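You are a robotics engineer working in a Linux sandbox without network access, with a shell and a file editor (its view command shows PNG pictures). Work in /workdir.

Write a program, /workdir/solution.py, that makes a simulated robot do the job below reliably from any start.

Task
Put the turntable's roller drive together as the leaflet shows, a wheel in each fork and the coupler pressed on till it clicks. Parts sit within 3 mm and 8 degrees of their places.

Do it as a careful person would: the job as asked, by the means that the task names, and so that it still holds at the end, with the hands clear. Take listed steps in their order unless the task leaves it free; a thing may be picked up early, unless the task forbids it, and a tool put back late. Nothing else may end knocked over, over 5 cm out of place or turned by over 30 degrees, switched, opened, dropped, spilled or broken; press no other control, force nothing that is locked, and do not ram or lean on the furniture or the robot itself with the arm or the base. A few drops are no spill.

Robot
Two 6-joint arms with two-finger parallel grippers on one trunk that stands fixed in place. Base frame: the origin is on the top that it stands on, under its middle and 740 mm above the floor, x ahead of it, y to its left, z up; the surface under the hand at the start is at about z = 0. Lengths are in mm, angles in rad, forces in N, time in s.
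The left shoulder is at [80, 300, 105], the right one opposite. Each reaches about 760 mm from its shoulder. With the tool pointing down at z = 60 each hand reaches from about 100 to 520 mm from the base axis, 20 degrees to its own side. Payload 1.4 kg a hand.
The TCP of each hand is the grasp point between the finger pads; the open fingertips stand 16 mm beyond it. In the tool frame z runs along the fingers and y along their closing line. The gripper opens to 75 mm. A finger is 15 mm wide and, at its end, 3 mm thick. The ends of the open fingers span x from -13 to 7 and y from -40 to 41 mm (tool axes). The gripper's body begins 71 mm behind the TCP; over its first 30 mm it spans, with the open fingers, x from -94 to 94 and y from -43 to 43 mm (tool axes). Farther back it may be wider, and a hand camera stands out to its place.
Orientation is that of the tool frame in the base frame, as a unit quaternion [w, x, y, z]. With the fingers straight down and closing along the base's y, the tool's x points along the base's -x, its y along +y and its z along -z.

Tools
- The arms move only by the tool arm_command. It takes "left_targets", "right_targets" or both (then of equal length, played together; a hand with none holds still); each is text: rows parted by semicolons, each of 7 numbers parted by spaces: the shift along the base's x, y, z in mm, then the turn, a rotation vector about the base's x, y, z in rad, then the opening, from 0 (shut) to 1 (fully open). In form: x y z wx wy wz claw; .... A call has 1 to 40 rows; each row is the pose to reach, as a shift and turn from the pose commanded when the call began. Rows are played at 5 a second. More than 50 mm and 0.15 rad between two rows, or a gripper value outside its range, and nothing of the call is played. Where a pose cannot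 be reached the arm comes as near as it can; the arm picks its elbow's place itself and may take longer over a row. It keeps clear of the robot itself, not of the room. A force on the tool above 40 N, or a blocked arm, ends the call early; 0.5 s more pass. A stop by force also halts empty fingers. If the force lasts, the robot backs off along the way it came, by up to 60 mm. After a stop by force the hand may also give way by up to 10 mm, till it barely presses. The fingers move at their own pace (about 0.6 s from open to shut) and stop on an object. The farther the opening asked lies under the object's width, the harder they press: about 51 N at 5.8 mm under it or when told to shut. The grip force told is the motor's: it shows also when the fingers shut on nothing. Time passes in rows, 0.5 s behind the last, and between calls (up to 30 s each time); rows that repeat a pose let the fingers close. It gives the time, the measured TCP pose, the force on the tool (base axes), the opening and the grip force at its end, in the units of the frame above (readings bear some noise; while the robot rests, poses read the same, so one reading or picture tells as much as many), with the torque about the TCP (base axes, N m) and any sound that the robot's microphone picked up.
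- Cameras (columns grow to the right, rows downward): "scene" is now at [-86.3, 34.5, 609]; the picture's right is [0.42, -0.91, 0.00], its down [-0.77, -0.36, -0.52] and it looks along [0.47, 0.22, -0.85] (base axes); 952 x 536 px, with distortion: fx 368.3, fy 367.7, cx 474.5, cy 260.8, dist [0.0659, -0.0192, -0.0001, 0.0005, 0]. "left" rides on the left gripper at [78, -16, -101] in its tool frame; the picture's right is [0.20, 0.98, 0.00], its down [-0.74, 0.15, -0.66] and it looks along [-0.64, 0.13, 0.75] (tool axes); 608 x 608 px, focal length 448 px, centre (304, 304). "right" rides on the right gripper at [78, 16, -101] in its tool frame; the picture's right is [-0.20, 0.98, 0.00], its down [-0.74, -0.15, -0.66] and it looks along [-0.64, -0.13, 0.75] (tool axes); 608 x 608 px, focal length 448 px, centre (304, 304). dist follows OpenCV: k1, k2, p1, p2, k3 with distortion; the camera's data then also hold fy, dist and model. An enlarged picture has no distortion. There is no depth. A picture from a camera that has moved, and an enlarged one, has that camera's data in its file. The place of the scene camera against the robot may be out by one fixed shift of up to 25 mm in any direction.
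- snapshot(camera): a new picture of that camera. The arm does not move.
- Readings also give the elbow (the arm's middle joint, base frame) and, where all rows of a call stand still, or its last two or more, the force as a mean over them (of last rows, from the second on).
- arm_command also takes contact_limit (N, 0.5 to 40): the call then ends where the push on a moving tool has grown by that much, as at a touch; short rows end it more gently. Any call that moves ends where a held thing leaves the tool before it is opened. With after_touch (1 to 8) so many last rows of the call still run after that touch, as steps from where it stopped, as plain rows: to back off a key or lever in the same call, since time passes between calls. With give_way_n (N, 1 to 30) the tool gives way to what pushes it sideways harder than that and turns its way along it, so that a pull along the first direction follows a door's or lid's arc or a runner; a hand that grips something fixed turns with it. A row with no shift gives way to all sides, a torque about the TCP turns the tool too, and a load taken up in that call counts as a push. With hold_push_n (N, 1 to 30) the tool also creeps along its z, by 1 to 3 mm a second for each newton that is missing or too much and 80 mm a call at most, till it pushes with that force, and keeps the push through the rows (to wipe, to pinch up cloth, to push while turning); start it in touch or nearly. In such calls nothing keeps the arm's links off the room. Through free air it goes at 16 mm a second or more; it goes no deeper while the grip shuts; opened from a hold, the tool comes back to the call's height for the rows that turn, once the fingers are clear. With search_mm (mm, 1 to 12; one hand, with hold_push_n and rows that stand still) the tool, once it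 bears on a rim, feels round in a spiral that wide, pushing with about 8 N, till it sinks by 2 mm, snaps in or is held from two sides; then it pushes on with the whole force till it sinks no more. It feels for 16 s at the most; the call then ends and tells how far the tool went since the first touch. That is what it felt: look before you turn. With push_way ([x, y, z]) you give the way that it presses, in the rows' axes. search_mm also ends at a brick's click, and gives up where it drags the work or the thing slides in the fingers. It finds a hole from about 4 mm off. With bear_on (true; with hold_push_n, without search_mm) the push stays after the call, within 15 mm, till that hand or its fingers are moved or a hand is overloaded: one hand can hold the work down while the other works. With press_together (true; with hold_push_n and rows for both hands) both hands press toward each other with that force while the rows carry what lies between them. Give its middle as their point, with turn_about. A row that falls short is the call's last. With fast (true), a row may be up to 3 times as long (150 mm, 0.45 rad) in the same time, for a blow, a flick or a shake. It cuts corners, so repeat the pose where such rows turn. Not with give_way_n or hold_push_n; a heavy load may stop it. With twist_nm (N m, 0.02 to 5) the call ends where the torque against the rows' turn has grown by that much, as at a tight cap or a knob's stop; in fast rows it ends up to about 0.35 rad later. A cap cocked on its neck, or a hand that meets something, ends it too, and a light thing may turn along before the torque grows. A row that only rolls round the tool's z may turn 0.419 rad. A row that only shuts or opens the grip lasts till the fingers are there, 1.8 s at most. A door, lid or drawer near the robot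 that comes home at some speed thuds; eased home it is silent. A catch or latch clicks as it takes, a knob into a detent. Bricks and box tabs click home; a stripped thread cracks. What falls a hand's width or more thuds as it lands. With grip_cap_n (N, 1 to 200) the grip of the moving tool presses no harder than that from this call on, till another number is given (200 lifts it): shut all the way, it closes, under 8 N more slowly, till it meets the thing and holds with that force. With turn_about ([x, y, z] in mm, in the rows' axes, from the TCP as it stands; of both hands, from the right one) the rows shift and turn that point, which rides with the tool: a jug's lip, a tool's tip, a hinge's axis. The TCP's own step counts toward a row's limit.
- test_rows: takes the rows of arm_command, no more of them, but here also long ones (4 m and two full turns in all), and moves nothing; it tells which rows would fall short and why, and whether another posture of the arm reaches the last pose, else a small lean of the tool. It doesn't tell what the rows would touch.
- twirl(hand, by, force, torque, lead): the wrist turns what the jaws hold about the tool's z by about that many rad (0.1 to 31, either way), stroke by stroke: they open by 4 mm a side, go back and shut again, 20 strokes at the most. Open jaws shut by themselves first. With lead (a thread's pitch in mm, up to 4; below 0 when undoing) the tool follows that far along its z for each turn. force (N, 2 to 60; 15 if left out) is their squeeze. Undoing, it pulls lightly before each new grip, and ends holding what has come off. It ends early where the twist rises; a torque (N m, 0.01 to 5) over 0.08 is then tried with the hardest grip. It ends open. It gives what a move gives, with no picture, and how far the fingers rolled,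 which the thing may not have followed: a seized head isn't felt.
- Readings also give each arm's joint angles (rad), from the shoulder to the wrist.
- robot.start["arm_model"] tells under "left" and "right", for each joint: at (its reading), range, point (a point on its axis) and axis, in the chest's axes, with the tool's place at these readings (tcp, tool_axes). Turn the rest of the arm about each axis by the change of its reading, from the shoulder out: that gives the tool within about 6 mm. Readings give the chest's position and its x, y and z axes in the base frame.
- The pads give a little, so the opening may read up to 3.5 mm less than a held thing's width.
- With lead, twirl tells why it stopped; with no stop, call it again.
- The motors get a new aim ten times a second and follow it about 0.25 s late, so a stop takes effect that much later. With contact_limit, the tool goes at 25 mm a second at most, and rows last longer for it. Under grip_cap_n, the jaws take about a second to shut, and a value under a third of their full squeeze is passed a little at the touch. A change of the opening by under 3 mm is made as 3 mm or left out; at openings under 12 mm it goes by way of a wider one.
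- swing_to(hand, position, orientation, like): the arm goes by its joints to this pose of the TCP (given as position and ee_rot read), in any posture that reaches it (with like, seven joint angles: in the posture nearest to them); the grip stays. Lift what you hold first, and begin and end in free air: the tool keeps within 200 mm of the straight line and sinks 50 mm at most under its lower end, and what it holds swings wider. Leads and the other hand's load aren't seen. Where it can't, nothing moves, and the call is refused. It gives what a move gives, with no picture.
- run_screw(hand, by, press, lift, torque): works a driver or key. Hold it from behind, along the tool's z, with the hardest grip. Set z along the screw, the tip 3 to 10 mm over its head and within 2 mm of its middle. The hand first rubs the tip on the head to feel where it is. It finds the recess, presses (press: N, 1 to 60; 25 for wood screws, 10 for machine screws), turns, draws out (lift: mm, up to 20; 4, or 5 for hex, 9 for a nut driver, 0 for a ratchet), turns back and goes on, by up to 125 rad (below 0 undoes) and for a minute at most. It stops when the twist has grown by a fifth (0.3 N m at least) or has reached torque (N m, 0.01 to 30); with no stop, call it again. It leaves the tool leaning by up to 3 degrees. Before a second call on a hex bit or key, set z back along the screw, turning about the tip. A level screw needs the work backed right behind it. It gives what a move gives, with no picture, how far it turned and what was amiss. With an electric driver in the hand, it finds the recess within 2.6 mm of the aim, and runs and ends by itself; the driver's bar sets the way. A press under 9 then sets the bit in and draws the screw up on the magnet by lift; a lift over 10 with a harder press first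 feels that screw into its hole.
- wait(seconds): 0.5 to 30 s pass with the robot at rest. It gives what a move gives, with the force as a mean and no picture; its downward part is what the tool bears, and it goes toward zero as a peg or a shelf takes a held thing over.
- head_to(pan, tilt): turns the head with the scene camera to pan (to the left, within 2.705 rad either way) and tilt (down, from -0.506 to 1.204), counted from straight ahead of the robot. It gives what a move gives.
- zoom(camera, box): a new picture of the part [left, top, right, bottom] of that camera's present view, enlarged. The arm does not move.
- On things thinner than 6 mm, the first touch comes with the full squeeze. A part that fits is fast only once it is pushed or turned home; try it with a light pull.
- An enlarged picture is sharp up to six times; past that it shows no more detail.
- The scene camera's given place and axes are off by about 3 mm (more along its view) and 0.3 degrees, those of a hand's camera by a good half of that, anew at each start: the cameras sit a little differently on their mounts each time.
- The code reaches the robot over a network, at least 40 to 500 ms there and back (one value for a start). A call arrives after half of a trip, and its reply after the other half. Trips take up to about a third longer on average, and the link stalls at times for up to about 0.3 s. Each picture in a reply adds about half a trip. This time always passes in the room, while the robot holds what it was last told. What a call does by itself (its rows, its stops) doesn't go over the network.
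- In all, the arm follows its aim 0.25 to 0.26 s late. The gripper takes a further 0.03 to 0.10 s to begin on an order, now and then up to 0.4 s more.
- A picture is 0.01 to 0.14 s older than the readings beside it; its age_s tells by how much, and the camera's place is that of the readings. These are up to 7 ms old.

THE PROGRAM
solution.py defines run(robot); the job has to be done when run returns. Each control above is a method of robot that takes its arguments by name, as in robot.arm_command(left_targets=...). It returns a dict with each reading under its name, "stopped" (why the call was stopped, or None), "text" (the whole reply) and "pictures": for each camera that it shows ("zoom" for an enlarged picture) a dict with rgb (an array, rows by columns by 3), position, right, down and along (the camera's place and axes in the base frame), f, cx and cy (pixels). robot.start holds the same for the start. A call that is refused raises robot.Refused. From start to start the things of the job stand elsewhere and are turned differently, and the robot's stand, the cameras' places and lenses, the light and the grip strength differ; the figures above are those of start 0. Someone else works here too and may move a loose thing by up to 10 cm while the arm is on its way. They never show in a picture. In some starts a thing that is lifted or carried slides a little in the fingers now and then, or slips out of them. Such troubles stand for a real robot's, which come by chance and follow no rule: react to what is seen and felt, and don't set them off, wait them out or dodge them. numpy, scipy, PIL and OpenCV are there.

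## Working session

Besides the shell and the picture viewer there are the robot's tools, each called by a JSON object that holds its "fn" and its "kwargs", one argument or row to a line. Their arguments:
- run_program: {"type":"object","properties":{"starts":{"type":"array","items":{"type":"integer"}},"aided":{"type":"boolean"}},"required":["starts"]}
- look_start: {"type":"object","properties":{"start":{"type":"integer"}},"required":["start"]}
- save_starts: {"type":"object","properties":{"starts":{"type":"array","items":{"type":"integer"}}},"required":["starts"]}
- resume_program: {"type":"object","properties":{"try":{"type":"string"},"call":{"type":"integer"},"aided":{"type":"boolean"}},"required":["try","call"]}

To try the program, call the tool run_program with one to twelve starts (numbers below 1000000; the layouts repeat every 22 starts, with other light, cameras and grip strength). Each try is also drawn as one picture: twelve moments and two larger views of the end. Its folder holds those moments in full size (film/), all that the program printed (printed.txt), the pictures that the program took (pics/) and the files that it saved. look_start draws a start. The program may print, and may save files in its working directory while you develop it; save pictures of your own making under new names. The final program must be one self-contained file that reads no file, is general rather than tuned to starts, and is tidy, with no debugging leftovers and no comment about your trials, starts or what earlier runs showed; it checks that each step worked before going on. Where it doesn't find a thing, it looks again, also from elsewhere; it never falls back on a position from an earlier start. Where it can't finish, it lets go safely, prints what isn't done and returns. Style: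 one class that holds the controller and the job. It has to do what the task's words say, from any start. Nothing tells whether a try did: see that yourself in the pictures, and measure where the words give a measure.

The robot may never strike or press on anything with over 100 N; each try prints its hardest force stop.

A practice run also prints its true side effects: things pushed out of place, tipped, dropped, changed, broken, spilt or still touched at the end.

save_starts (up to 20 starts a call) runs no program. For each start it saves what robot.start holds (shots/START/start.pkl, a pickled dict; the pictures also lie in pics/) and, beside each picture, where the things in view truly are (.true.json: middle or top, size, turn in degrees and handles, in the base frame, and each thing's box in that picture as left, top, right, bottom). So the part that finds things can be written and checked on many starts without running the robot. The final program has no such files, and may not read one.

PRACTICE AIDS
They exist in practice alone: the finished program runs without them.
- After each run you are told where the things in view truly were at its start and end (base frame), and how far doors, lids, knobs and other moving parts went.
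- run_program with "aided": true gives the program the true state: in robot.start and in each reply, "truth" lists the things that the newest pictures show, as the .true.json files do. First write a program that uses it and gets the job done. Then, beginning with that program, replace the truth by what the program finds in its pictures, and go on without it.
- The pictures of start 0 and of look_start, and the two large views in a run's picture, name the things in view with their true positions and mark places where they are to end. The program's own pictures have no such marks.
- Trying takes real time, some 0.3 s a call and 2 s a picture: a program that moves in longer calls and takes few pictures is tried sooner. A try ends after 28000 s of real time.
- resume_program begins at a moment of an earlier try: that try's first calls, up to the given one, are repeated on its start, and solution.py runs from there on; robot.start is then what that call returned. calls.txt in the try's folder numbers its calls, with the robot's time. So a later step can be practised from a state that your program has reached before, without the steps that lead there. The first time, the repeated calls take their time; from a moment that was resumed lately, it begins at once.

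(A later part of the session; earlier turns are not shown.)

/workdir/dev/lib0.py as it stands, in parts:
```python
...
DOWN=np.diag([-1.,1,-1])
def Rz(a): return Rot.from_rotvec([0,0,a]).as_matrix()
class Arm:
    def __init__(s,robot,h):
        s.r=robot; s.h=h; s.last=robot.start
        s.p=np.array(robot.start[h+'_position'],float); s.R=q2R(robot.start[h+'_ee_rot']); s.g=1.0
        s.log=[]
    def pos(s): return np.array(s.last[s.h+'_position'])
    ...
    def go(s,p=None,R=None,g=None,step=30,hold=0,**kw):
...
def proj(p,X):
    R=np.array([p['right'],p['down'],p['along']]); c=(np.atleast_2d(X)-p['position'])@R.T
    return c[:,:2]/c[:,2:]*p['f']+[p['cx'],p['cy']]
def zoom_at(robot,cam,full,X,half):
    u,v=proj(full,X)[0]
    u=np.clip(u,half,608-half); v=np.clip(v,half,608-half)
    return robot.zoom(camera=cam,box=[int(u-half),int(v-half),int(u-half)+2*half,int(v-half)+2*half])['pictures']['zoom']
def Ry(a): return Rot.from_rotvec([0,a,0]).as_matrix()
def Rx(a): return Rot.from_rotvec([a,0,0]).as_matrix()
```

{"fn": "run_program", "kwargs": {
  "starts": [3]
}}

```text
start 3: the program ran to its end; ended at 65 s after 79 calls; force stops 0; side effects: none; picture: runs/006_start3/film.png
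truly, at the start (base frame, mm): turntable plinth middle [315.0, 259.0, 30.0], turned -98.0 degrees; roller guide middle [247.0, 548.0, 8.0], turned 101.0 degrees; turntable wheel middle [88.0, 36.0, 11.0], turned 41.0 degrees; turntable wheel middle [373.0, -129.0, 11.0], turned -4.0 degrees; turntable wheel middle [255.0, 60.0, 11.0], turned -4.0 degrees; drive coupler middle [285.0, -46.0, 9.0], turned -101.0 degrees; leaflet middle [588.0, 300.0, 133.0], turned -90.0 degrees; wheel rest middle [232.0, -85.0, 4.0], turned -90.0 degrees
truly, at the end (base frame, mm): turntable plinth middle [315.0, 259.0, 30.0], turned -98.0 degrees; roller guide middle [247.0, 548.0, 8.0], turned 101.0 degrees; turntable wheel middle [88.0, 36.0, 11.0], turned 41.0 degrees; turntable wheel middle [373.0, -129.0, 11.0], turned -4.0 degrees; turntable wheel middle [255.0, 60.0, 11.0], turned -4.0 degrees; drive coupler middle [285.0, -46.0, 9.0], turned -101.0 degrees; wheel rest middle [232.0, -85.0, 4.0], turned -90.0 degrees
1, 0.1] q [0.29, 0.056, 0.0, 1.873, 1.218, 1.567, -0.895] None
plinth t 13.8 cmd [315. 259.  85.] err [-0.8 -1.2 -0.4] rot [-0.1  0.6 -0.6] F [1.1, -0.1, 0.7] q [0.197, -0.374, 0.0, 2.334, 0.651, 1.665, 0.161] None
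guide t 19.5 cmd [247. 548.  70.] err [0.  2.8 3.3] rot [1.1 0.2 0.1] F [-0.3, -0.8, 1.8] q [-0.819, 0.269, 0.0, 1.726, 1.134, 1.587, -0.817] None
guide t 22.4 cmd [247. 548.  70.] err [-0.4  0.2  1.8] rot [ 0.6 -0.1 -0.6] F [0.6, 0.8, 0.4] q [-0.92, 0.323, 0.0, 1.66, 1.15, 1.574, -0.03] None
guide t 25.5 cmd [247. 548.  70.] err [-0.4 -1.  -1.8] rot [-0.6  0.6 -0.5] F [-0.7, -0.5, -0.3] q [-1.023, 0.291, 0.0, 1.719, 1.145, 1.574, 0.77] None
guide t 31.1 cmd [247. 548.  70.] err [-0.4 -0.1 -2.2] rot [-0.4  0.5  0.8] F [2.2, 1.1, 0.3] q [-0.784, 0.185, 0.0, 1.852, 1.117, 1.571, -1.47] None
guide t 35.2 cmd [247. 548.  70.] err [ 0.7 -1.3 -1.3] rot [-0.9  0.3 -1.2] F [0.5, 1.0, -0.3] q [-0.93, -0.141, 0.0, 2.227, 0.522, 1.541, -0.04] None
wheel t 44.6 cmd [255.  60.  46.] err [-1.8 -2.9  6.4] rot [-1.3  0.  -0.3] F [0.4, -0.8, 1.2] q [0.789, 0.278, 0.0, 1.798, 1.049, 1.555, 0.785] None
wheel t 46.9 cmd [255.  60.  46.] err [-1.5 -0.2  0.9] rot [-0.5  0.1  0.7] F [-1.2, 0.5, -0.6] q [0.876, 0.337, 0.0, 1.742, 1.056, 1.564, 0.087] None
wheel t 49.2 cmd [255.  60.  46.] err [-0.9  0.5 -4.3] rot [0.6 0.6 0.8] F [1.5, -0.9, 0.4] q [0.967, 0.332, 0.0, 1.775, 1.051, 1.569, -0.588] None
coupler t 50.9 cmd [285. -46.  44.] err [-0.2 -1.7  2.7] rot [-0.8 -0.2 -0.1] F [-2.4, 3.9, -1.1] q [1.049, 0.733, 0.0, 1.133, 1.264, 1.567, -0.524] None
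coupler t 53.3 cmd [285. -46.  44.] err [-1.7 -0.3  3.3] rot [-0.2  0.1 -0.7] F [-2.1, 3.3, -1.0] q [0.979, 0.763, 0.0, 1.08, 1.295, 1.567, 0.168] None
coupler t 55.6 cmd [285. -46.  44.] err [-2.3 -0.3 -5.4] rot [ 0.7  0.7 -0.9] F [1.8, -3.2, -0.1] q [0.915, 0.705, 0.0, 1.216, 1.237, 1.569, 0.899] None
fingers 44.9 t 58.7 cmd [285. -46.  89.] err [-1.3  1.  -8. ] rot [ 0.6  0.7 -0.6] F [0.2, 0.7, -0.4] q [0.911, 0.695, 0.0, 1.066, 1.398, 1.567, 0.901] None
fingers 30.0 t 60.9 cmd [285. -46.  89.] err [-1.3  0.8 -7.8] rot [ 0.6  0.7 -0.5] F [0.4, -0.5, -1.1] q [0.911, 0.695, 0.0, 1.065, 1.396, 1.567, 0.901] None
fingers 21.0 t 63.0 cmd [285. -46.  89.] err [-1.3  0.4 -7.4] rot [ 0.5  0.6 -0.5] F [1.2, -1.4, -0.8] q [0.911, 0.693, 0.0, 1.065, 1.396, 1.567, 0.902] None
fingers 0.0 t 65.1 cmd [285. -46.  89.] err [-1.8  1.  -6.1] rot [ 0.6  0.7 -0.5] F [-0.4, 0.5, -0.7] q [0.911, 0.693, 0.0, 1.061, 1.403, 1.569, 0.902] None
```

```bash
cd /workdir; python3 -c "
import cv2,numpy as np,pickle
o=pickle.load(open('runs/006_start3/out.pkl','rb'))
g=lambda p:cv2.cvtColor(p['rgb'],cv2.COLOR_RGB2BGR)
br=lambda i:np.clip((i/255.)**0.7*300,0,255).astype('uint8')
G=[x for x in o if x['tag']=='guide']
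rows=[np.hstack([cv2.resize(br(g(p)),(380,380),interpolation=cv2.INTER_AREA) for p in [x['full']]+x['zooms']]) for x in G]
cv2.imwrite('dev/a.png',np.vstack(rows[:2]+rows[3:]))
"
```

```text
(no output)
```

View /workdir/dev/a.png

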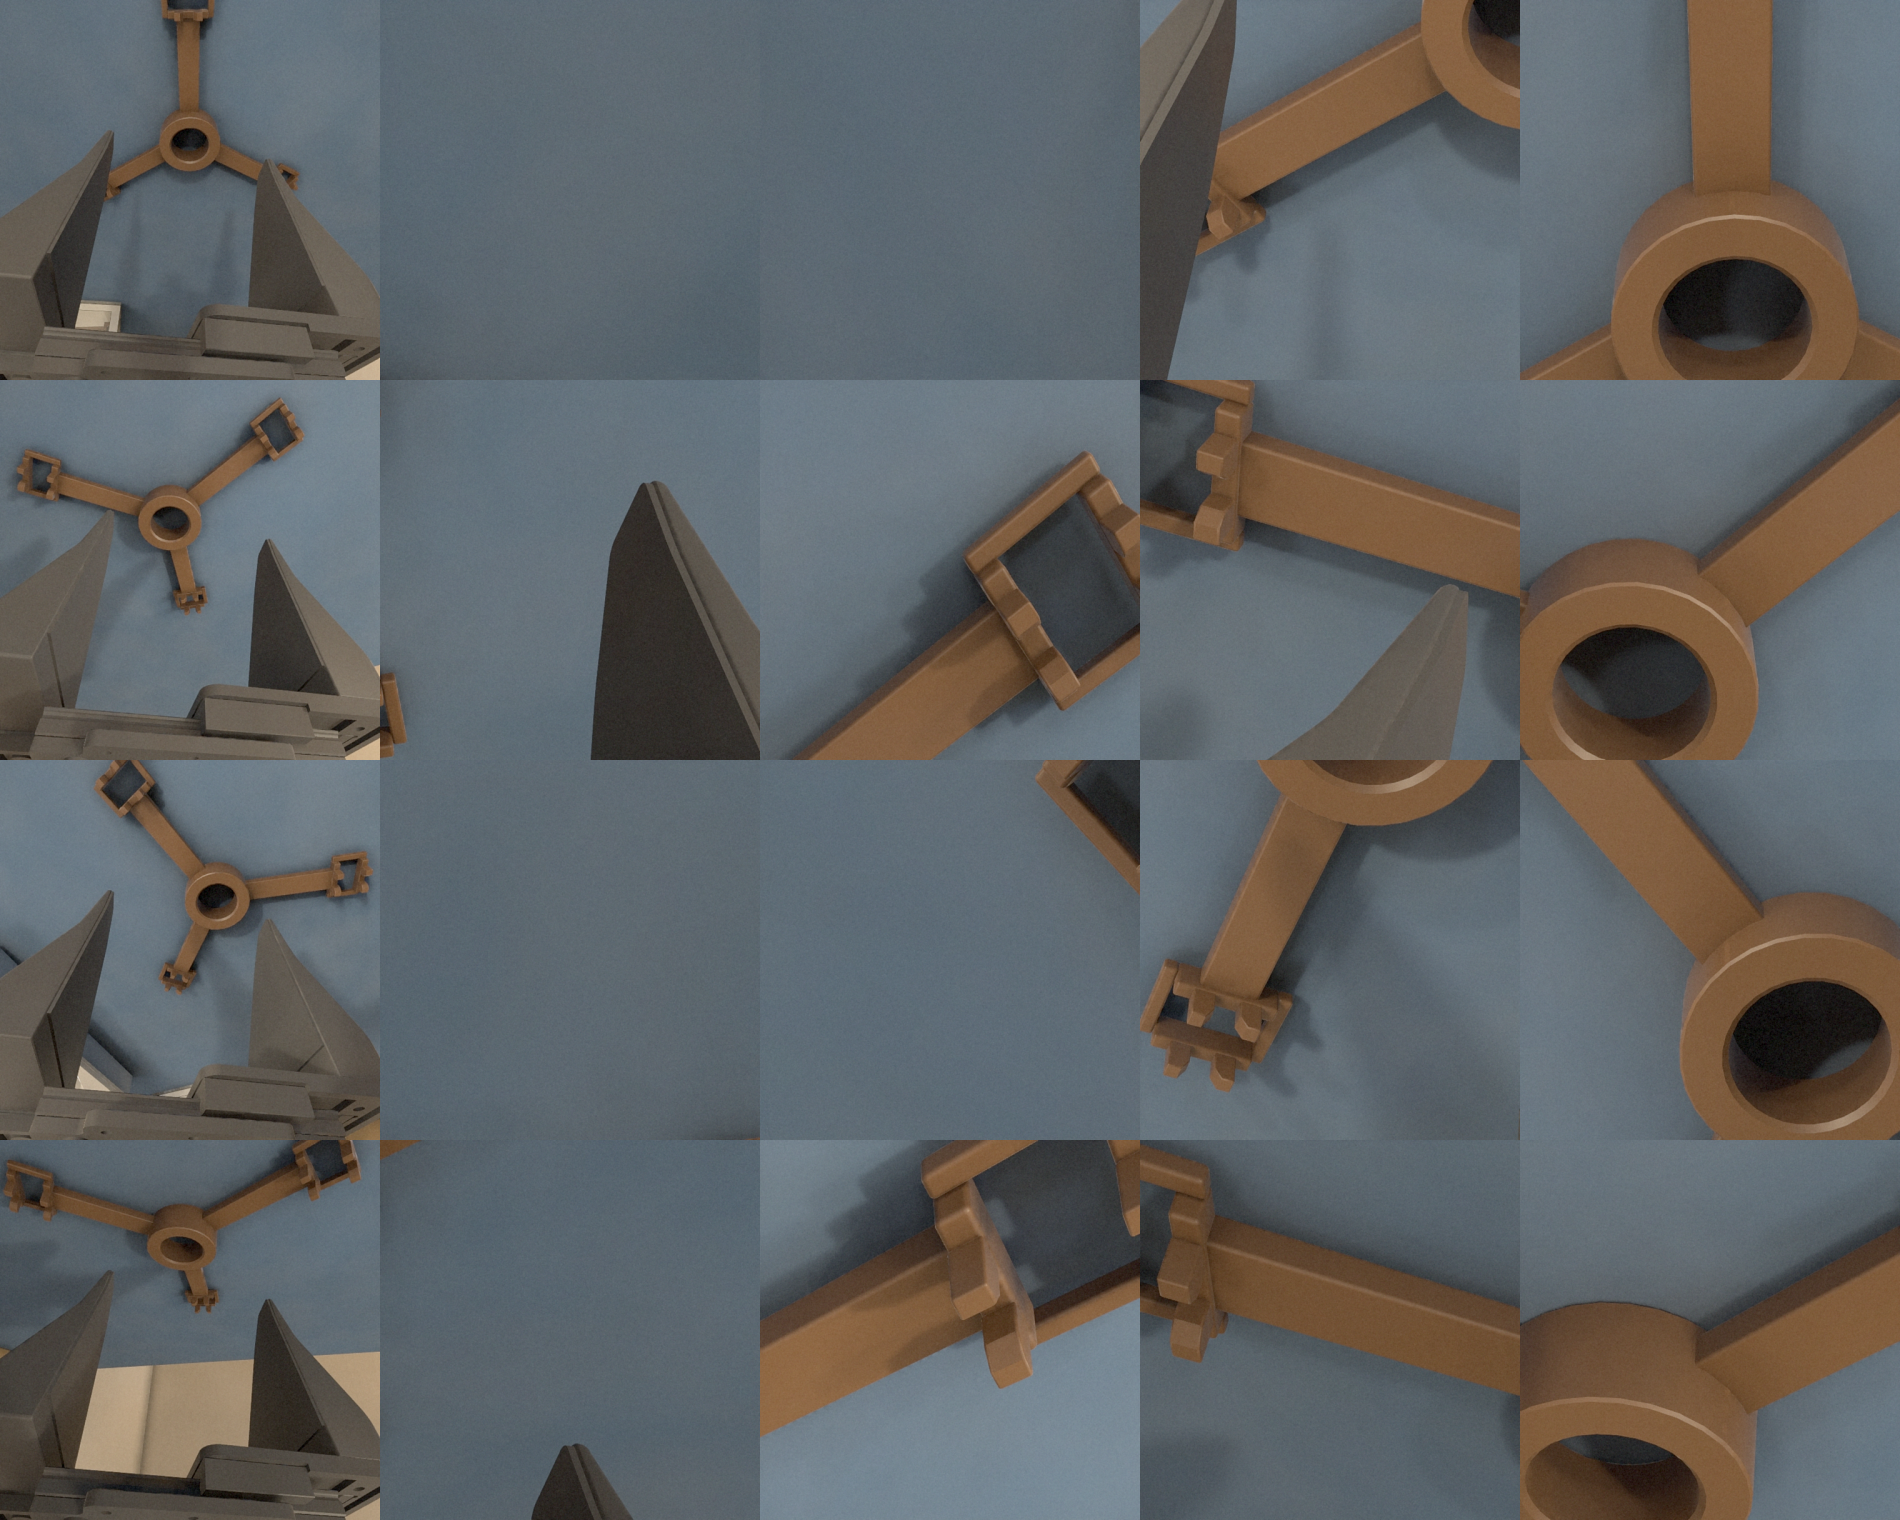

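```bash
cd /workdir; python3 -c "
import cv2,numpy as np,pickle
o=pickle.load(open('runs/006_start3/out.pkl','rb'))
g=lambda p:cv2.cvtColor(p['rgb'],cv2.COLOR_RGB2BGR)
br=lambda i:np.clip((i/255.)**0.7*300,0,255).astype('uint8')
R=lambda p:cv2.resize(br(g(p)),(380,380),interpolation=cv2.INTER_AREA)
W=[x for x in o if x['tag']=='wheel'];C=[x for x in o if x['tag']=='coupler'];P=[x for x in o if x['tag']=='plinth'];F=[x for x in o if x['tag'].startswith('fing')]
rows=[np.hstack([R(W[0]['full']),R(W[2]['full'])]+[R(x['zooms'][0]) for x in W]),
np.hstack([R(C[0]['full']),R(C[2]['full'])]+[R(x['zooms'][0]) for x in C]),
np.hstack([R(P[3]['full'])]+[R(x['zooms'][0]) for x in P]),
np.hstack([R(F[0]['full']),R(F[2]['full'])]+[R(x['zooms'][0]) for x in F[1:]])]
cv2.imwrite('dev/a.png',np.vstack(rows))
"
```

```text
(no output)
```

View /workdir/dev/a.png

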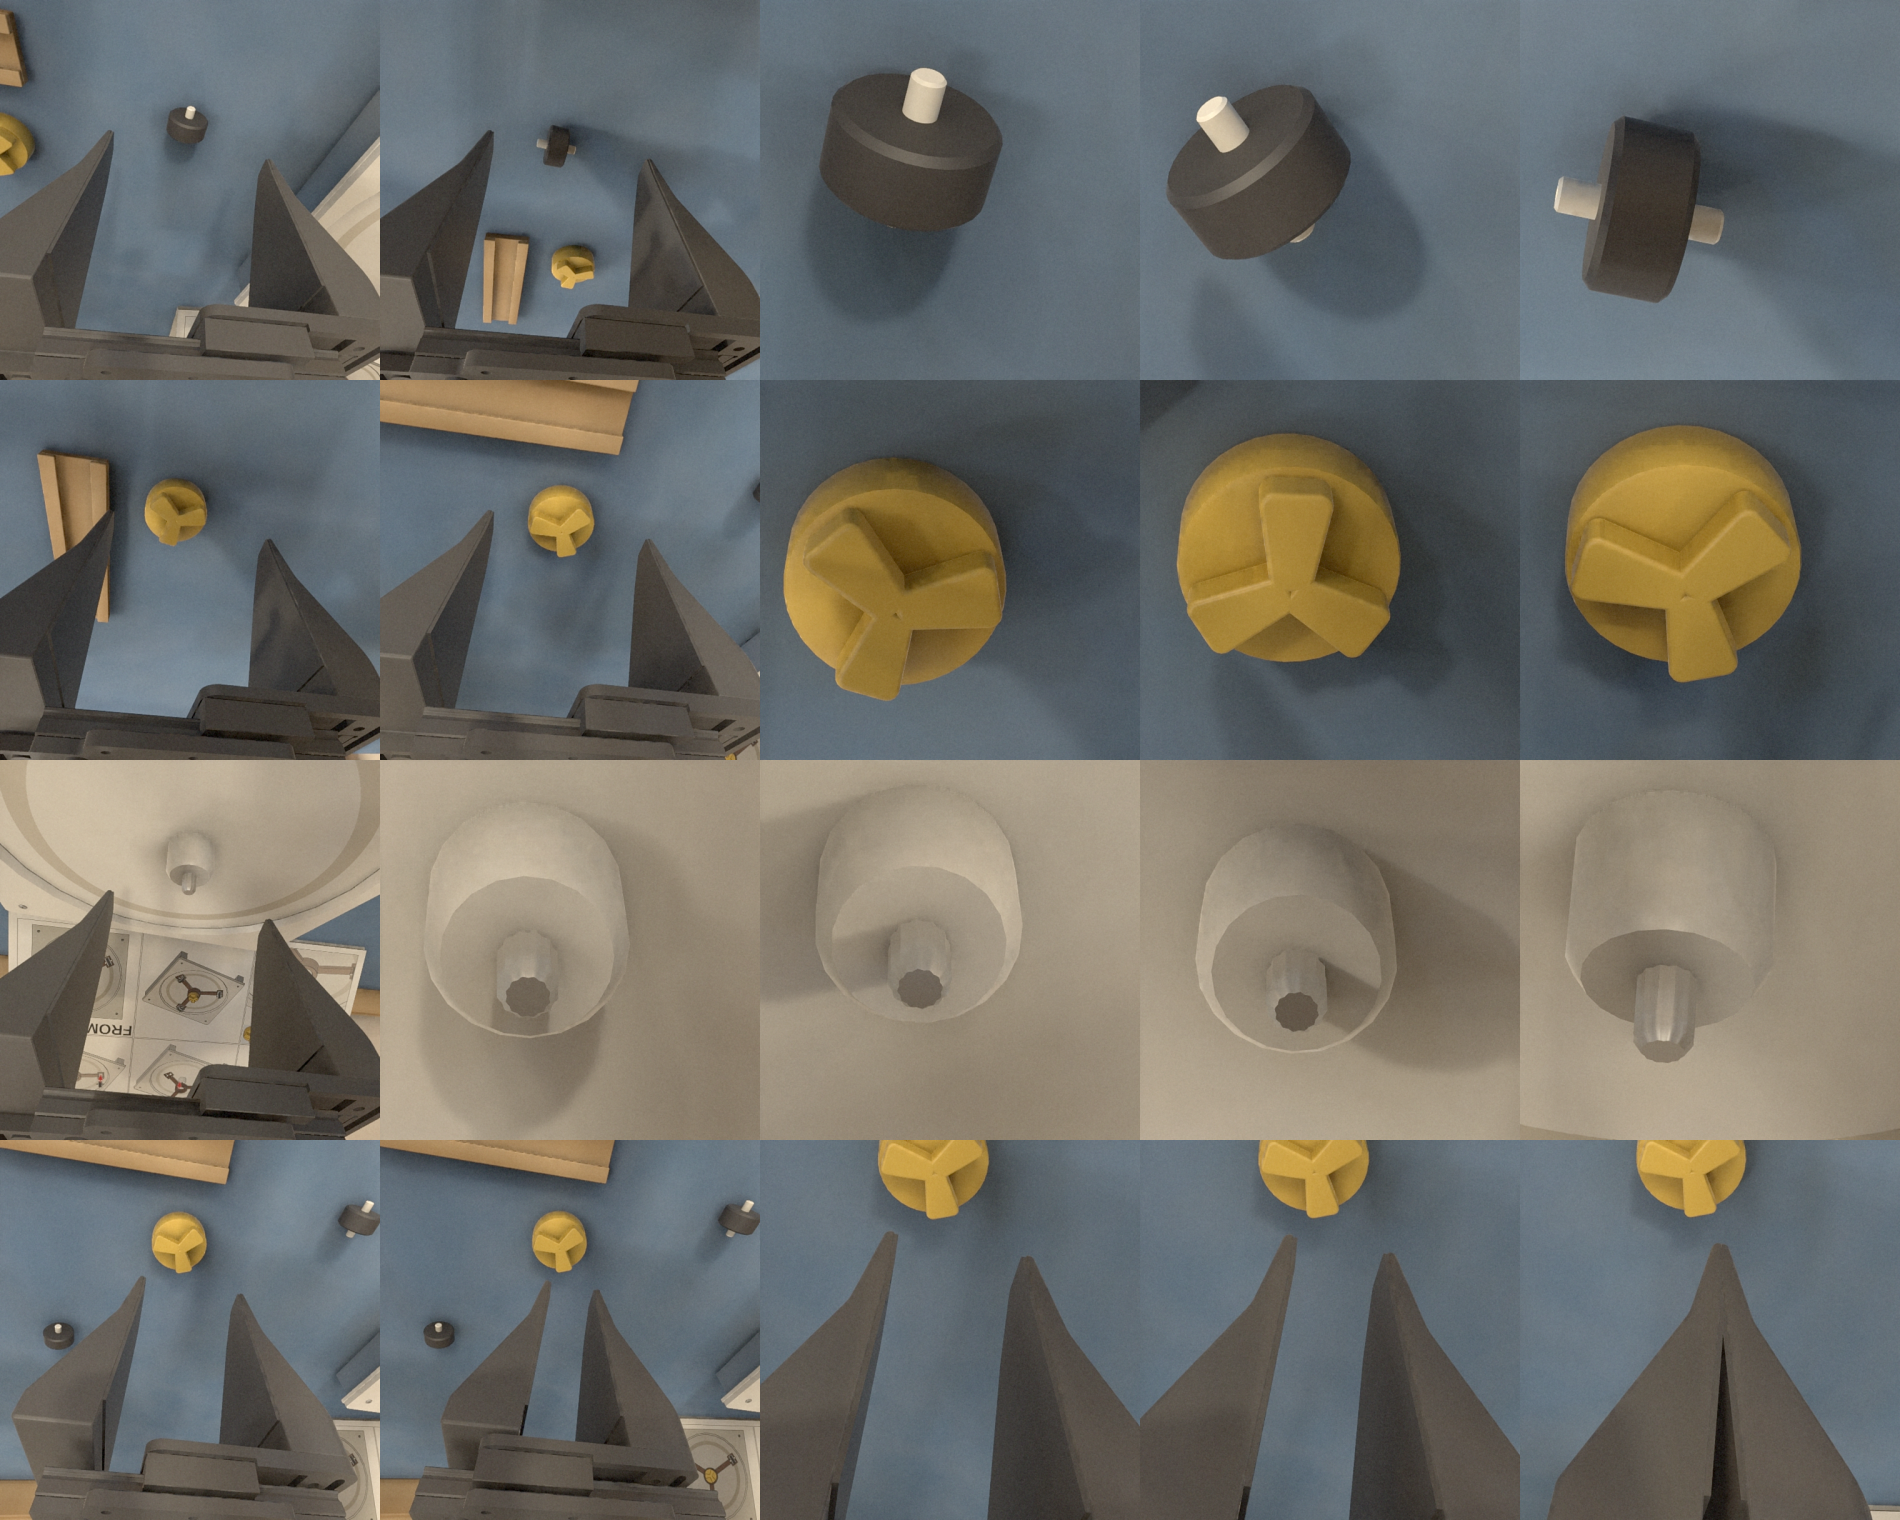

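```bash
cd /workdir; cat > solution.py <<'E'
import sys,os
sys.path.insert(0,'/workdir/dev')
from lib0 import *
def run(robot):
    a=Arm(robot,'left'); out=[]
    def shot(tag,pts=(),half=60):
        f=robot.snapshot(camera='left')['pictures']['left']
        zs=[zoom_at(robot,'left',f,X,half) for X in pts]
        out.append(dict(tag=tag,full=f,zooms=zs,read={k:v for k,v in a.last.items() if k!='pictures'},cmd=(a.p,a.R)))
    a.go([330,300,150],DOWN)
    P=np.array([315,259,0.]); G=np.array([262.4,551,0.])
    rng=np.random.default_rng(0)
    for k in range(16):
        yaw=rng.uniform(-1.6,1.6)
        a.go(P+[rng.uniform(-40,40),rng.uniform(-40,40),rng.uniform(95,150)],Rx(rng.uniform(-.1,.1))@Ry(rng.uniform(-.1,.1))@Rz(yaw)@DOWN); shot('plinth')
    a.go(P+[0,0,110],DOWN); shot('hyst')
    for d in ([0,6,0],[0,-6,0],[0,-6,0],[0,6,0],[6,0,0],[-6,0,0],[-6,0,0],[6,0,0],[0,0,10],[0,0,-10],[0,0,-10],[0,0,10]):
        a.go(a.p+d); shot('hyst')
    for w in ([0,0,.1],[0,0,-.1],[0,0,-.1],[0,0,.1],[.05,0,0],[-.05,0,0],[-.05,0,0],[.05,0,0],[0,.05,0],[0,-.05,0],[0,-.05,0],[0,.05,0]):
        a.go(R=Rot.from_rotvec(w).as_matrix()@a.R); shot('hyst')
    a.go(P+[0,0,150],DOWN)
    a.go(G+[0,0,150],DOWN)
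    F=[G+[78*np.cos(t),78*np.sin(t),6] for t in np.radians([191,311,71])]
    for f,yaw,tilt,back in ((2,1.24,0,0),(2,1.24,0,45),(2,1.24,-0.7,0),(1,0.72,0,0),(1,0.72,0,45),(1,0.72,-0.7,0),(1,0,-0.3,0)):
        a.go(F[f]+[back*np.cos(yaw),back*np.sin(yaw),45],Rz(yaw)@Ry(tilt)@DOWN); shot('fork',[F[f]],90)
    a.go(G+[0,0,150],DOWN)
    a.go([250,300,150],DOWN)
    a.go([250,50,150],DOWN)
    a.go([170,50,300],Rz(-1.57)@Ry(-0.0)@DOWN,g=0)
    robot.head_to(pan=0.1,tilt=0.9)
    s=robot.snapshot(camera='scene')['pictures']['scene']
    u,v=proj(s,a.pos())[0]
    z=robot.zoom(camera='scene',box=[int(u-110),int(v-90),int(u+110),int(v+34)])['pictures']['zoom']
    out.append(dict(tag='side',full=s,zooms=[z],read={k:v for k,v in a.last.items() if k!='pictures'}))
    pickle.dump(out,open('out.pkl','wb'))
E
```

```text
(no output)
```

{"fn": "run_program", "kwargs": {
  "starts": [3]
}}

```text
start 3: the program ran to its end; ended at 94 s after 113 calls; force stops 0; side effects: none; picture: runs/007_start3/film.png
truly, at the start (base frame, mm): turntable plinth middle [315.0, 259.0, 30.0], turned -98.0 degrees; roller guide middle [247.0, 548.0, 8.0], turned 101.0 degrees; turntable wheel middle [88.0, 36.0, 11.0], turned 41.0 degrees; turntable wheel middle [373.0, -129.0, 11.0], turned -4.0 degrees; turntable wheel middle [255.0, 60.0, 11.0], turned -4.0 degrees; drive coupler middle [285.0, -46.0, 9.0], turned -101.0 degrees; leaflet middle [588.0, 300.0, 133.0], turned -90.0 degrees; wheel rest middle [232.0, -85.0, 4.0], turned -90.0 degrees
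truly, at the end (base frame, mm): turntable plinth middle [315.0, 259.0, 30.0], turned -98.0 degrees; roller guide middle [247.0, 548.0, 8.0], turned 101.0 degrees; turntable wheel middle [88.0, 36.0, 11.0], turned 41.0 degrees; turntable wheel middle [373.0, -129.0, 11.0], turned -4.0 degrees; turntable wheel middle [255.0, 60.0, 11.0], turned -4.0 degrees; drive coupler middle [285.0, -46.0, 9.0], turned -101.0 degrees; wheel rest middle [232.0, -85.0, 4.0], turned -90.0 degrees; leaflet middle [588.0, 300.0, 133.0], turned -90.0 degrees
```

```bash
cd /workdir; python3 -c "
import cv2,numpy as np,pickle
o=pickle.load(open('runs/007_start3/out.pkl','rb'))
g=lambda p:cv2.cvtColor(p['rgb'],cv2.COLOR_RGB2BGR)
br=lambda i:np.clip((i/255.)**0.7*300,0,255).astype('uint8')
R=lambda p:cv2.resize(br(g(p)),(470,470),interpolation=cv2.INTER_AREA)
F=[R(x['zooms'][0]) for x in o if x['tag']=='fork']
z=br(g(o[-1]['zooms'][0]))[:,208:744]
F.append(cv2.resize(z,(470,470)))
cv2.imwrite('dev/a.png',np.vstack([np.hstack(F[:4]),np.hstack(F[4:])]))
"
```

```text
(no output)
```

View /workdir/dev/a.png

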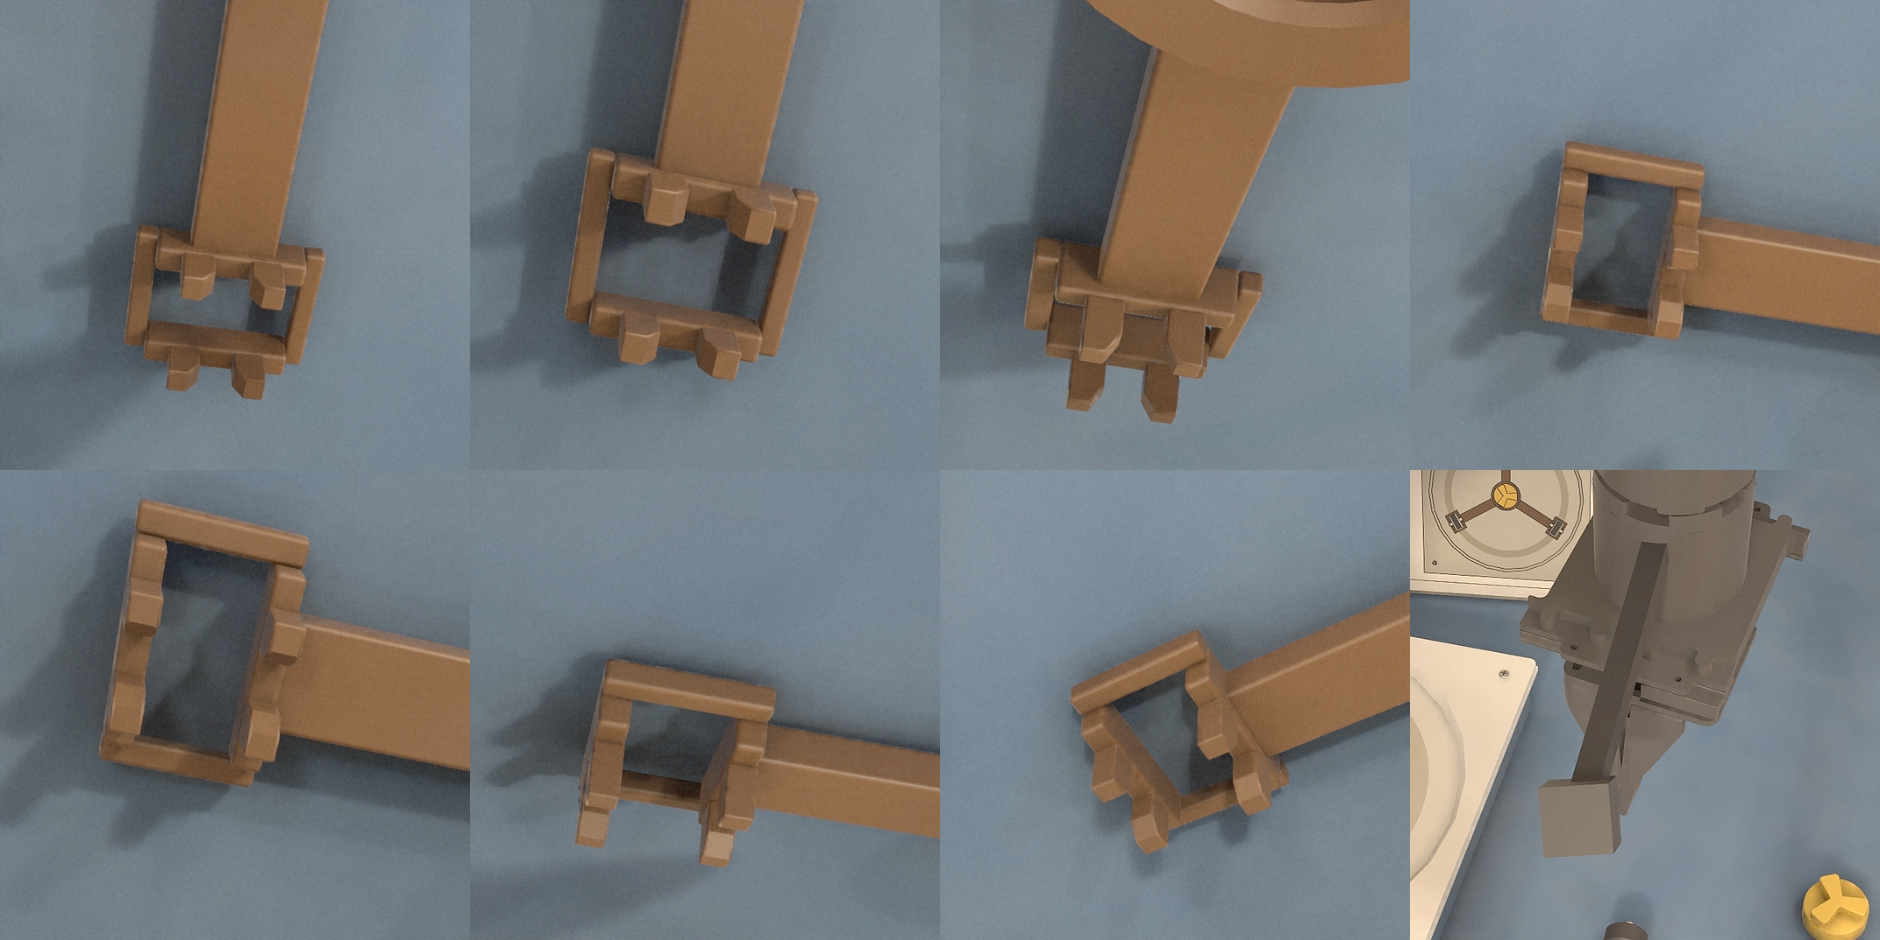

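```bash
cd /workdir; cat > dev/col.py <<'E'
import json,pickle,numpy as np,cv2
np.set_printoptions(precision=2,suppress=True,linewidth=200)
def lc(px):
    L=np.log(np.median(px.reshape(-1,3),0)+4.); return '%3d %5.2f %5.2f'%(np.exp(L.mean()),L[0]-L[2],L[1]-(L[0]+L[2])/2)
print('   table | plinth | guide | coupler | rest | wheel || L finger | R finger | R table')
for s in range(0,24):
    t=json.load(open(f'shots/{s}/pics/000_scene.true.json'))
    d=pickle.load(open(f'shots/{s}/start.pkl','rb'))
    im=d['pictures']['scene']['rgb'].astype(float); w=np.log(im[...,0]+4)-np.log(im[...,2]+4)
    o={}
    for th in t['things']:
        b=th['box']; c=im[b[1]:b[3],b[0]:b[2]]; cw=w[b[1]:b[3],b[0]:b[2]]
        if 'plinth' in th['name']: o['p']=lc(c[c.sum(2)>np.percentile(c.sum(2),60)])
        if 'guide' in th['name']: o['g']=lc(c[cw>np.percentile(cw,94)])
        if 'coupler' in th['name']: o['c']=lc(c[cw>np.percentile(cw,50)])
        if 'rest' in th['name']: o['r']=lc(c[cw>np.percentile(cw,70)])
        if 'wheel' in th['name'] and 'rest' not in th['name']: o['w']=lc(c[c.sum(2)<np.percentile(c.sum(2),35)])
    L=d['pictures']['left']['rgb'];R=d['pictures']['right']['rgb']
    print('%2d'%s,lc(im[w<np.percentile(w,25)]),*['|'+o[k] for k in 'pgcrw'],'||',lc(L[540:600,150:500]),'|',lc(R[540:600,150:500]),'|',lc(R[50:200,250:400]))
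E
python3 dev/col.py
```

```text
   table | plinth | guide | coupler | rest | wheel || L finger | R finger | R table
 0 104 -0.51  0.04 |191  0.06  0.04 | 62  0.62  0.04 |154  0.77  0.23 |141  0.50  0.09 | 49 -0.16  0.02 ||  38  0.13  0.02 |  41  0.07 -0.04 | 105 -0.38 -0.00
 1  76 -0.35  0.02 |136  0.24  0.03 | 34  0.90  0.04 | 88  1.23  0.32 | 87  0.73  0.09 | 39  0.08  0.01 ||  65  0.19  0.02 |  46  0.11  0.01 |  84 -0.42  0.02
 2  69 -0.35  0.04 |147  0.21  0.05 | 49  0.79  0.04 | 94  0.79  0.18 | 81  0.73  0.09 | 16 -0.06  0.09 ||  48  0.23  0.04 |  49  0.26  0.04 |  87 -0.24  0.05
 3  74 -0.23  0.01 |127  0.32  0.02 | 20  1.20  0.05 | 78  1.34  0.33 | 77  0.88  0.09 | 30  0.23 -0.01 ||  36  0.33  0.01 |  51  0.18 -0.01 |  92 -0.31  0.02
 4  81 -0.31  0.04 |151  0.26  0.05 | 39  0.97  0.05 | 91  1.21  0.34 |102  0.73  0.10 | 33  0.00  0.03 ||  37  0.19  0.04 |  44  0.31  0.01 |  86 -0.23  0.02
 5  77 -0.32 -0.01 |137  0.24  0.02 | 25  1.05  0.02 | 89  1.22  0.32 | 84  0.74  0.07 | 26  0.11  0.02 ||  46  0.21  0.01 |  54  0.13  0.01 | 111 -0.39  0.03
 6  69 -0.13  0.04 |125  0.42  0.05 | 38  1.10  0.05 | 74  1.37  0.35 | 96  0.84  0.10 | 14  0.41  0.02 ||  46  0.33  0.04 |  43  0.40  0.03 |  62 -0.13  0.03
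 7  92 -0.38  0.04 |171  0.20  0.06 | 39  0.38  0.01 |114  1.08  0.32 |120  0.67  0.11 | 38 -0.09  0.03 ||  44  0.22  0.01 |  47  0.17  0.02 |  99 -0.30  0.03
 8  87 -0.32  0.01 |160  0.25  0.03 | 43  0.92  0.04 |114  1.16  0.29 |103  0.71  0.08 | 34  0.10  0.01 ||  41  0.27  0.02 |  47  0.19 -0.01 |  93 -0.34  0.01
 9  61 -0.36  0.05 |116  0.24  0.06 | 32  0.85  0.06 | 74  1.22  0.37 | 72  0.73  0.12 | 19  0.05  0.07 ||  41  0.25  0.03 |  42  0.31  0.02 |  77 -0.23  0.03
10  74 -0.34  0.03 |147  0.20  0.03 | 46  0.81  0.01 | 73  1.03  0.28 | 97  0.65  0.07 | 15  0.00  0.06 ||  53  0.13  0.01 |  66  0.12  0.02 | 132  0.61  0.07
11  88 -0.41  0.03 |159  0.15  0.03 | 36  0.79  0.04 |114  1.00  0.28 |112  0.62  0.09 | 35 -0.13  0.01 ||  35  0.20 -0.01 |  34  0.15 -0.01 |  83 -0.35  0.02
12  79 -0.25  0.01 |139  0.32  0.02 | 41  0.93  0.01 | 98  1.28  0.32 |101  0.79  0.08 | 39  0.13 -0.01 ||  37  0.24  0.02 |  39  0.23  0.02 |  76 -0.30  0.03
13  79 -0.37  0.04 |141  0.21  0.04 | 44  0.84  0.04 | 93  1.20  0.34 | 95  0.69  0.09 | 34  0.06  0.00 ||  31  0.25  0.01 |  48  0.25  0.03 |  86 -0.29  0.03
14 101 -0.36  0.03 |195  0.21  0.04 | 47  0.78  0.01 |122  1.07  0.29 |128  0.69  0.09 | 28  0.02 -0.01 ||  34  0.17  0.00 |  39  0.08  0.01 |  99 -0.36  0.03
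15  92 -0.33  0.02 |159  0.21  0.03 | 40  0.79 -0.00 |126  1.02  0.25 |120  0.66  0.07 | 40 -0.05  0.03 ||  46  0.11  0.01 |  38  0.05  0.00 |  99 -0.35  0.02
16  91 -0.37  0.03 |162  0.19  0.03 | 34  0.83  0.00 |110  1.17  0.33 |125  0.66  0.08 | 24 -0.11  0.05 ||  34  0.06  0.03 |  51  0.10 -0.01 | 112 -0.29  0.02
17  82 -0.27  0.01 |171  0.29  0.03 | 28  1.04  0.02 |121  0.98  0.20 | 98  0.82  0.08 | 28  0.16  0.01 ||  29  0.20 -0.03 |  32  0.18 -0.03 |  96 -0.27  0.02
18  88 -0.37  0.01 |153  0.20  0.02 | 60  0.76  0.02 |122  0.96  0.24 |114  0.66  0.07 | 44 -0.06 -0.01 ||  40  0.17  0.02 |  44  0.07  0.01 |  97 -0.43  0.01
19 100 -0.36  0.04 |197  0.20  0.05 | 55  0.80  0.03 |118  1.13  0.31 |132  0.67  0.09 | 38  0.03  0.01 ||  35  0.28  0.01 |  44  0.16  0.01 | 106 -0.31  0.04
20  92 -0.43  0.02 |173  0.13  0.04 | 52  0.70  0.03 |108  1.04  0.31 |117  0.58  0.08 | 37 -0.13 -0.01 ||  37  0.16  0.00 |  45  0.17 -0.02 |  94 -0.32  0.01
21  65 -0.37  0.05 |123  0.21  0.06 | 23  1.00  0.08 | 87  1.22  0.36 | 76  0.70  0.12 | 30 -0.03  0.05 ||  40  0.07  0.04 |  51  0.14  0.01 | 105 -0.35  0.04
22  81 -0.32  0.04 |152  0.25  0.05 | 33  0.91  0.06 |118  1.01  0.26 |110  0.71  0.10 | 38  0.05  0.05 ||  39  0.21  0.03 |  38  0.13  0.02 |  98 -0.34  0.04
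23  94 -0.38  0.03 |179  0.17  0.04 | 48  0.75  0.02 |118  1.13  0.34 |123  0.65  0.08 | 42 -0.11  0.01 ||  41  0.10  0.00 |  36  0.14  0.02 | 102 -0.33  0.02
```

```bash
cd /workdir; cat > dev/vis.py <<'E'
import numpy as np, cv2
from scipy.spatial.transform import Rotation
def turn(v): return Rotation.from_rotvec(np.asarray(v,float)).as_matrix()
def turn_of(m): return Rotation.from_matrix(m).as_rotvec()
def pose(rot=None, at=(0,0,0)):
    T=np.eye(4)
    if rot is not None: T[:3,:3]=rot
    T[:3,3]=at; return T
def carry(T,X): return np.asarray(X,float)@T[:3,:3].T+T[:3,3]
def box(x0,x1,y0,y1,z0,z1): return np.array([[x,y,z] for x in(x0,x1) for y in(y0,y1) for z in(z0,z1)],float)
def lathe(profile,n=48):
    a=np.arange(n)*2*np.pi/n
    return np.vstack([np.c_[r*np.cos(a),r*np.sin(a),np.full(n,z)] for r,z in profile])
def ramp(x,a,b): return np.clip((x-a)/(b-a),0,1)
class View:
    def __init__(s,pic,white=None):
        u,_,vt=np.linalg.svd(np.array([pic['right'],pic['down'],pic['along']])); s.axes=u@vt
        s.eye=np.array(pic['position'],float); s.f=pic['f']; s.mid=np.array([pic['cx'],pic['cy']])-0.5
        s.raw=pic['rgb']; s.rgb=cv2.GaussianBlur(pic['rgb'].astype(np.float32),(0,0),0.8)
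        L=np.log(s.rgb+4); s.warm=L[...,0]-L[...,2]; s.green=L[...,1]-(L[...,0]+L[...,2])/2; s.lum=L.mean(2)
        if white is None: white=np.median(s.warm[540:600,150:500]),np.median(s.green[540:600,150:500])
        s.white=white; s.warm-=white[0]; s.green-=white[1]; s.h,s.w=s.warm.shape
        s.blocked=np.zeros((s.h,s.w),np.uint8)
    def project(s,X):
        c=(np.atleast_2d(X)-s.eye)@s.axes.T
        return c[:,:2]/np.maximum(c[:,2:],1)*s.f+s.mid
    def rays(s,uv):
        n=(np.atleast_2d(uv)-s.mid)/s.f
        return np.c_[n,np.ones(len(n))]@s.axes
    def on_level(s,uv,z):
        r=s.rays(uv); return s.eye+r*((z-s.eye[2])/r[:,2:])
def sample(img,uv):
    uv=uv.astype(np.float32)
    return cv2.remap(img,uv[...,0],uv[...,1],cv2.INTER_LINEAR,borderMode=cv2.BORDER_REPLICATE)
def outline(view,solids,T,step=4):
    mask=np.zeros((view.h,view.w),np.uint8); ia,ib,tt,nn=[],[],[],[]; o=0
    for V in solids:
        uv=view.project(carry(T,V)); k=cv2.convexHull(uv.astype(np.float32),returnPoints=False)[:,0]
        cv2.fillConvexPoly(mask,np.round(np.clip(uv[k],-3e4,3e4)*16).astype(np.int32),1,shift=4)
        k2=np.roll(k,-1); e=uv[k2]-uv[k]; l=np.linalg.norm(e,axis=1)+1e-9; c=np.r_[0,np.cumsum(l)]
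        s=np.arange(step/2,c[-1],step); j=np.searchsorted(c,s)-1
        ia.append(o+k[j]); ib.append(o+k2[j]); tt.append((s-c[j])/l[j]); nn.append(np.c_[e[j,1],-e[j,0]]/l[j,None]); o+=len(V)
    ia,ib,tt,nn=[np.concatenate(x) for x in(ia,ib,tt,nn)]
    V=np.vstack(solids); P=V[ia]*(1-tt[:,None])+V[ib]*tt[:,None]; uv=view.project(carry(T,P))
    ok=(uv[:,0]>3)&(uv[:,0]<view.w-4)&(uv[:,1]>3)&(uv[:,1]<view.h-4)
    for d in(2,4): ok&=sample(mask,uv+d*nn)==0
    ok&=sample(view.blocked,uv)==0
    return P[ok],uv[ok],nn[ok],(ia[ok],ib[ok],tt[ok])
def edges(view,like,uv,nn,reach):
    w=3; t=np.arange(-reach-w-1,reach+w+2.0); path=uv[:,None]+t[None,:,None]*nn[:,None]
    p=sample(like,path); c=np.c_[np.zeros(len(p)),np.cumsum(p,1)]
    j=np.arange(w+1,len(t)-w-1)
    score=((c[:,j]-c[:,j-w])-(c[:,j+w+1]-c[:,j+1]))/w
    b=np.argmax(score*np.exp(-.35*(t[j]/reach)**2),1); r=np.arange(len(p)); good=score[r,b]; d=t[j][b]
    for _ in range(2):
        s=np.arange(-3,3.1,.5); col=sample(view.rgb,uv[:,None]+(d[:,None]+s)[...,None]*nn[:,None])
        jump=col[:,:2].mean(1)-col[:,-2:].mean(1)
        a=np.einsum('ijk,ik->ij',col-col[:,-2:].mean(1)[:,None],jump)/((jump**2).sum(1)[:,None]+1e-6)
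        d=d+np.clip((np.clip(a,0,1).mean(1)-.5)*6.5,-1.5,1.5)
    return d,good
def likeness(v,kind):
    if kind=='guide': return ramp(v.warm,.2,.45)
    if kind=='coupler': return ramp(v.warm+2*v.green,.4,1.1)
    if kind=='wheel': return ramp(v.warm,-.42,-.2)
    if kind=='finger': return ramp(v.warm,-.42,-.2)
def draw(view,solids,T,img=None,k=1):
    if img is None: img=cv2.resize(np.clip((view.raw[...,::-1]/255.)**.7*300,0,255).astype('uint8'),None,fx=k,fy=k,interpolation=cv2.INTER_CUBIC)
    for V in solids:
        uv=(view.project(carry(T,V))+.5)*k-.5; h=cv2.convexHull(uv.astype(np.float32))
        cv2.polylines(img,[np.round(h*16).astype(np.int32)],True,(0,255,0),1,cv2.LINE_AA,4)
    return img
E
cat > dev/geo.py <<'E'
import sys,pickle; sys.path.insert(0,'dev')
from vis import *
from scipy.optimize import least_squares
np.set_printoptions(precision=2,suppress=True,linewidth=200)
def joint_fit(groups,poses,shape,par,free,kind,reaches,free_from=0):
    for it,reach in enumerate(reaches):
        fr=free if it>=free_from else []
        S=shape(par); obs=[]
        for g,(views,T) in enumerate(zip(groups,poses)):
            for v in views:
                P,uv,nn,ix=outline(v,S,T)
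                if len(P)==0: continue
                d,good=edges(v,likeness(v,kind),uv,nn,int(np.ceil(reach*(v.f/448)**.7))); k=good>.5
                obs.append((g,v,[i[k] for i in ix],(uv+d[:,None]*nn)[k],nn[k]))
        def upd(x):
            p=dict(par); p.update({k:par[k]+x[i] for i,k in enumerate(fr)}); y=x[len(fr):].reshape(-1,6)
            return p,[pose(turn(a[:3]/50)@T[:3,:3],T[:3,3]+a[3:]) for a,T in zip(y,poses)]
        def res(x):
            p,Ts=upd(x); V=np.vstack(shape(p)); o=[]
            for g,v,(a,b,t),q,n in obs:
                o.append(((v.project(carry(Ts[g],V[a]*(1-t[:,None])+V[b]*t[:,None]))-q)*n).sum(1))
            return np.concatenate(o+[x*.3])
        r=least_squares(res,np.zeros(len(fr)+6*len(poses)),loss='cauchy',f_scale=max(.7,reach/4),max_nfev=12)
        par,poses=upd(r.x)
    print('median res',np.median(np.abs(r.fun)),len(r.fun)); print({k:round(float(v),2) for k,v in par.items()})
    return par,poses
def load(run,tag):
    G=[]
    for x in pickle.load(open(run+'/out.pkl','rb')):
        if x['tag'].startswith(tag):
            f=View(x['full']); G.append([f]+[View(z,f.white) for z in x['zooms']]); f.read=x['read']; f.cmd=x.get('cmd')
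    return G
def guide(p):
    s=[lathe([(p['hub'],0),(p['hub'],p['hh']-.5),(p['hub']-.5,p['hh'])])]
    a=[box(18,p['i0']+1,-p['aw'],p['aw'],0,p['ah'])]
    for x0,x1 in((p['i0'],p['i0']+p['t']),(p['R']-p['t'],p['R'])):
        a.append(box(x0,x1,-p['bw'],p['bw'],0,p['bh']))
        for g in(1,-1):
            a.append(np.array([[x,g*y,z] for x in(x0,x1) for y,z in((p['s0'],p['bh']-1),(p['s0'],p['z1']),(p['s1'],p['z2']),(p['s2'],p['z2']),(p['s2'],p['bh']-1))]))
    for g in(1,-1): a.append(box(p['i0'],p['R'],g*p['e0'],g*p['e1'],0,p['eh']))
    return s+[v@turn([0,0,k*2*np.pi/3]).T for k in range(3) for v in a]
if __name__=='__main__':
    par=dict(hub=20,hh=16,aw=6,ah=5,i0=70,t=3,R=89,bw=12,bh=8,s0=3,s1=4.5,s2=7,z1=12,z2=15,e0=12,e1=15,eh=4)
    G=load('runs/006_start3','guide')+load('runs/007_start3','fork')
    poses=[]
    for g in G:
        v=g[0]; like=likeness(v,'guide'); like[440:]=0; best=None; lk=cv2.GaussianBlur(like,(0,0),4)
        P=np.array([[r*np.cos(a),r*np.sin(a),5] for r in(25,35,45,55,65,71,87) for a in np.radians([0,120,240])])
        for dx in range(-20,21,2):
            for dy in range(-20,21,2):
                for da in range(-8,9,2):
                    T=pose(turn([0,0,np.radians(71+da)]),[262+dx,551+dy,0]); sc=sample(lk,v.project(carry(T,P))[None]).sum()
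                    if best is None or sc>best[0]: best=sc,T
        poses.append(best[1])
    _,poses=joint_fit([g[:1] for g in G],poses,guide,par,[],'guide',[16,12,8,6,4])
    par,poses=joint_fit(G,poses,guide,par,[k for k in par if k!='R'],'guide',[6,5,4,3,3,2,2],1)
    for T in poses: print(T[:3,3],np.degrees(turn_of(T[:3,:3]@turn([0,0,-np.radians(71)]))))
    ims=[cv2.resize(draw(g[-1],guide(par),T),(470,470),interpolation=cv2.INTER_AREA) for g,T in zip(G,poses)]
    cv2.imwrite('dev/a.png',np.vstack([np.hstack(ims[4:8]),np.hstack(ims[8:12])]))
E
time python3 dev/geo.py
```

```text
Traceback (most recent call last):
  File "/workdir/dev/geo.py", line 55, in <module>
    _,poses=joint_fit([g[:1] for g in G],poses,guide,par,[],'guide',[16,12,8,6,4])
            ~~~~~~~~~^^^^^^^^^^^^^^^^^^^^^^^^^^^^^^^^^^^^^^^^^^^^^^^^^^^^^^^^^^^^^
  File "/workdir/dev/geo.py", line 11, in joint_fit
    P,uv,nn,ix=outline(v,S,T)
               ~~~~~~~^^^^^^^
  File "/workdir/dev/vis.py", line 46, in outline
    for d in(2,4): ok&=sample(mask,uv+d*nn)==0
                   ^^^^^^^^^^^^^^^^^^^^^^^^^^^
ValueError: non-broadcastable output operand with shape (845,) doesn't match the broadcast shape (845,845)

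real	0m2.421s
user	0m1.913s
sys	0m0.595s
```

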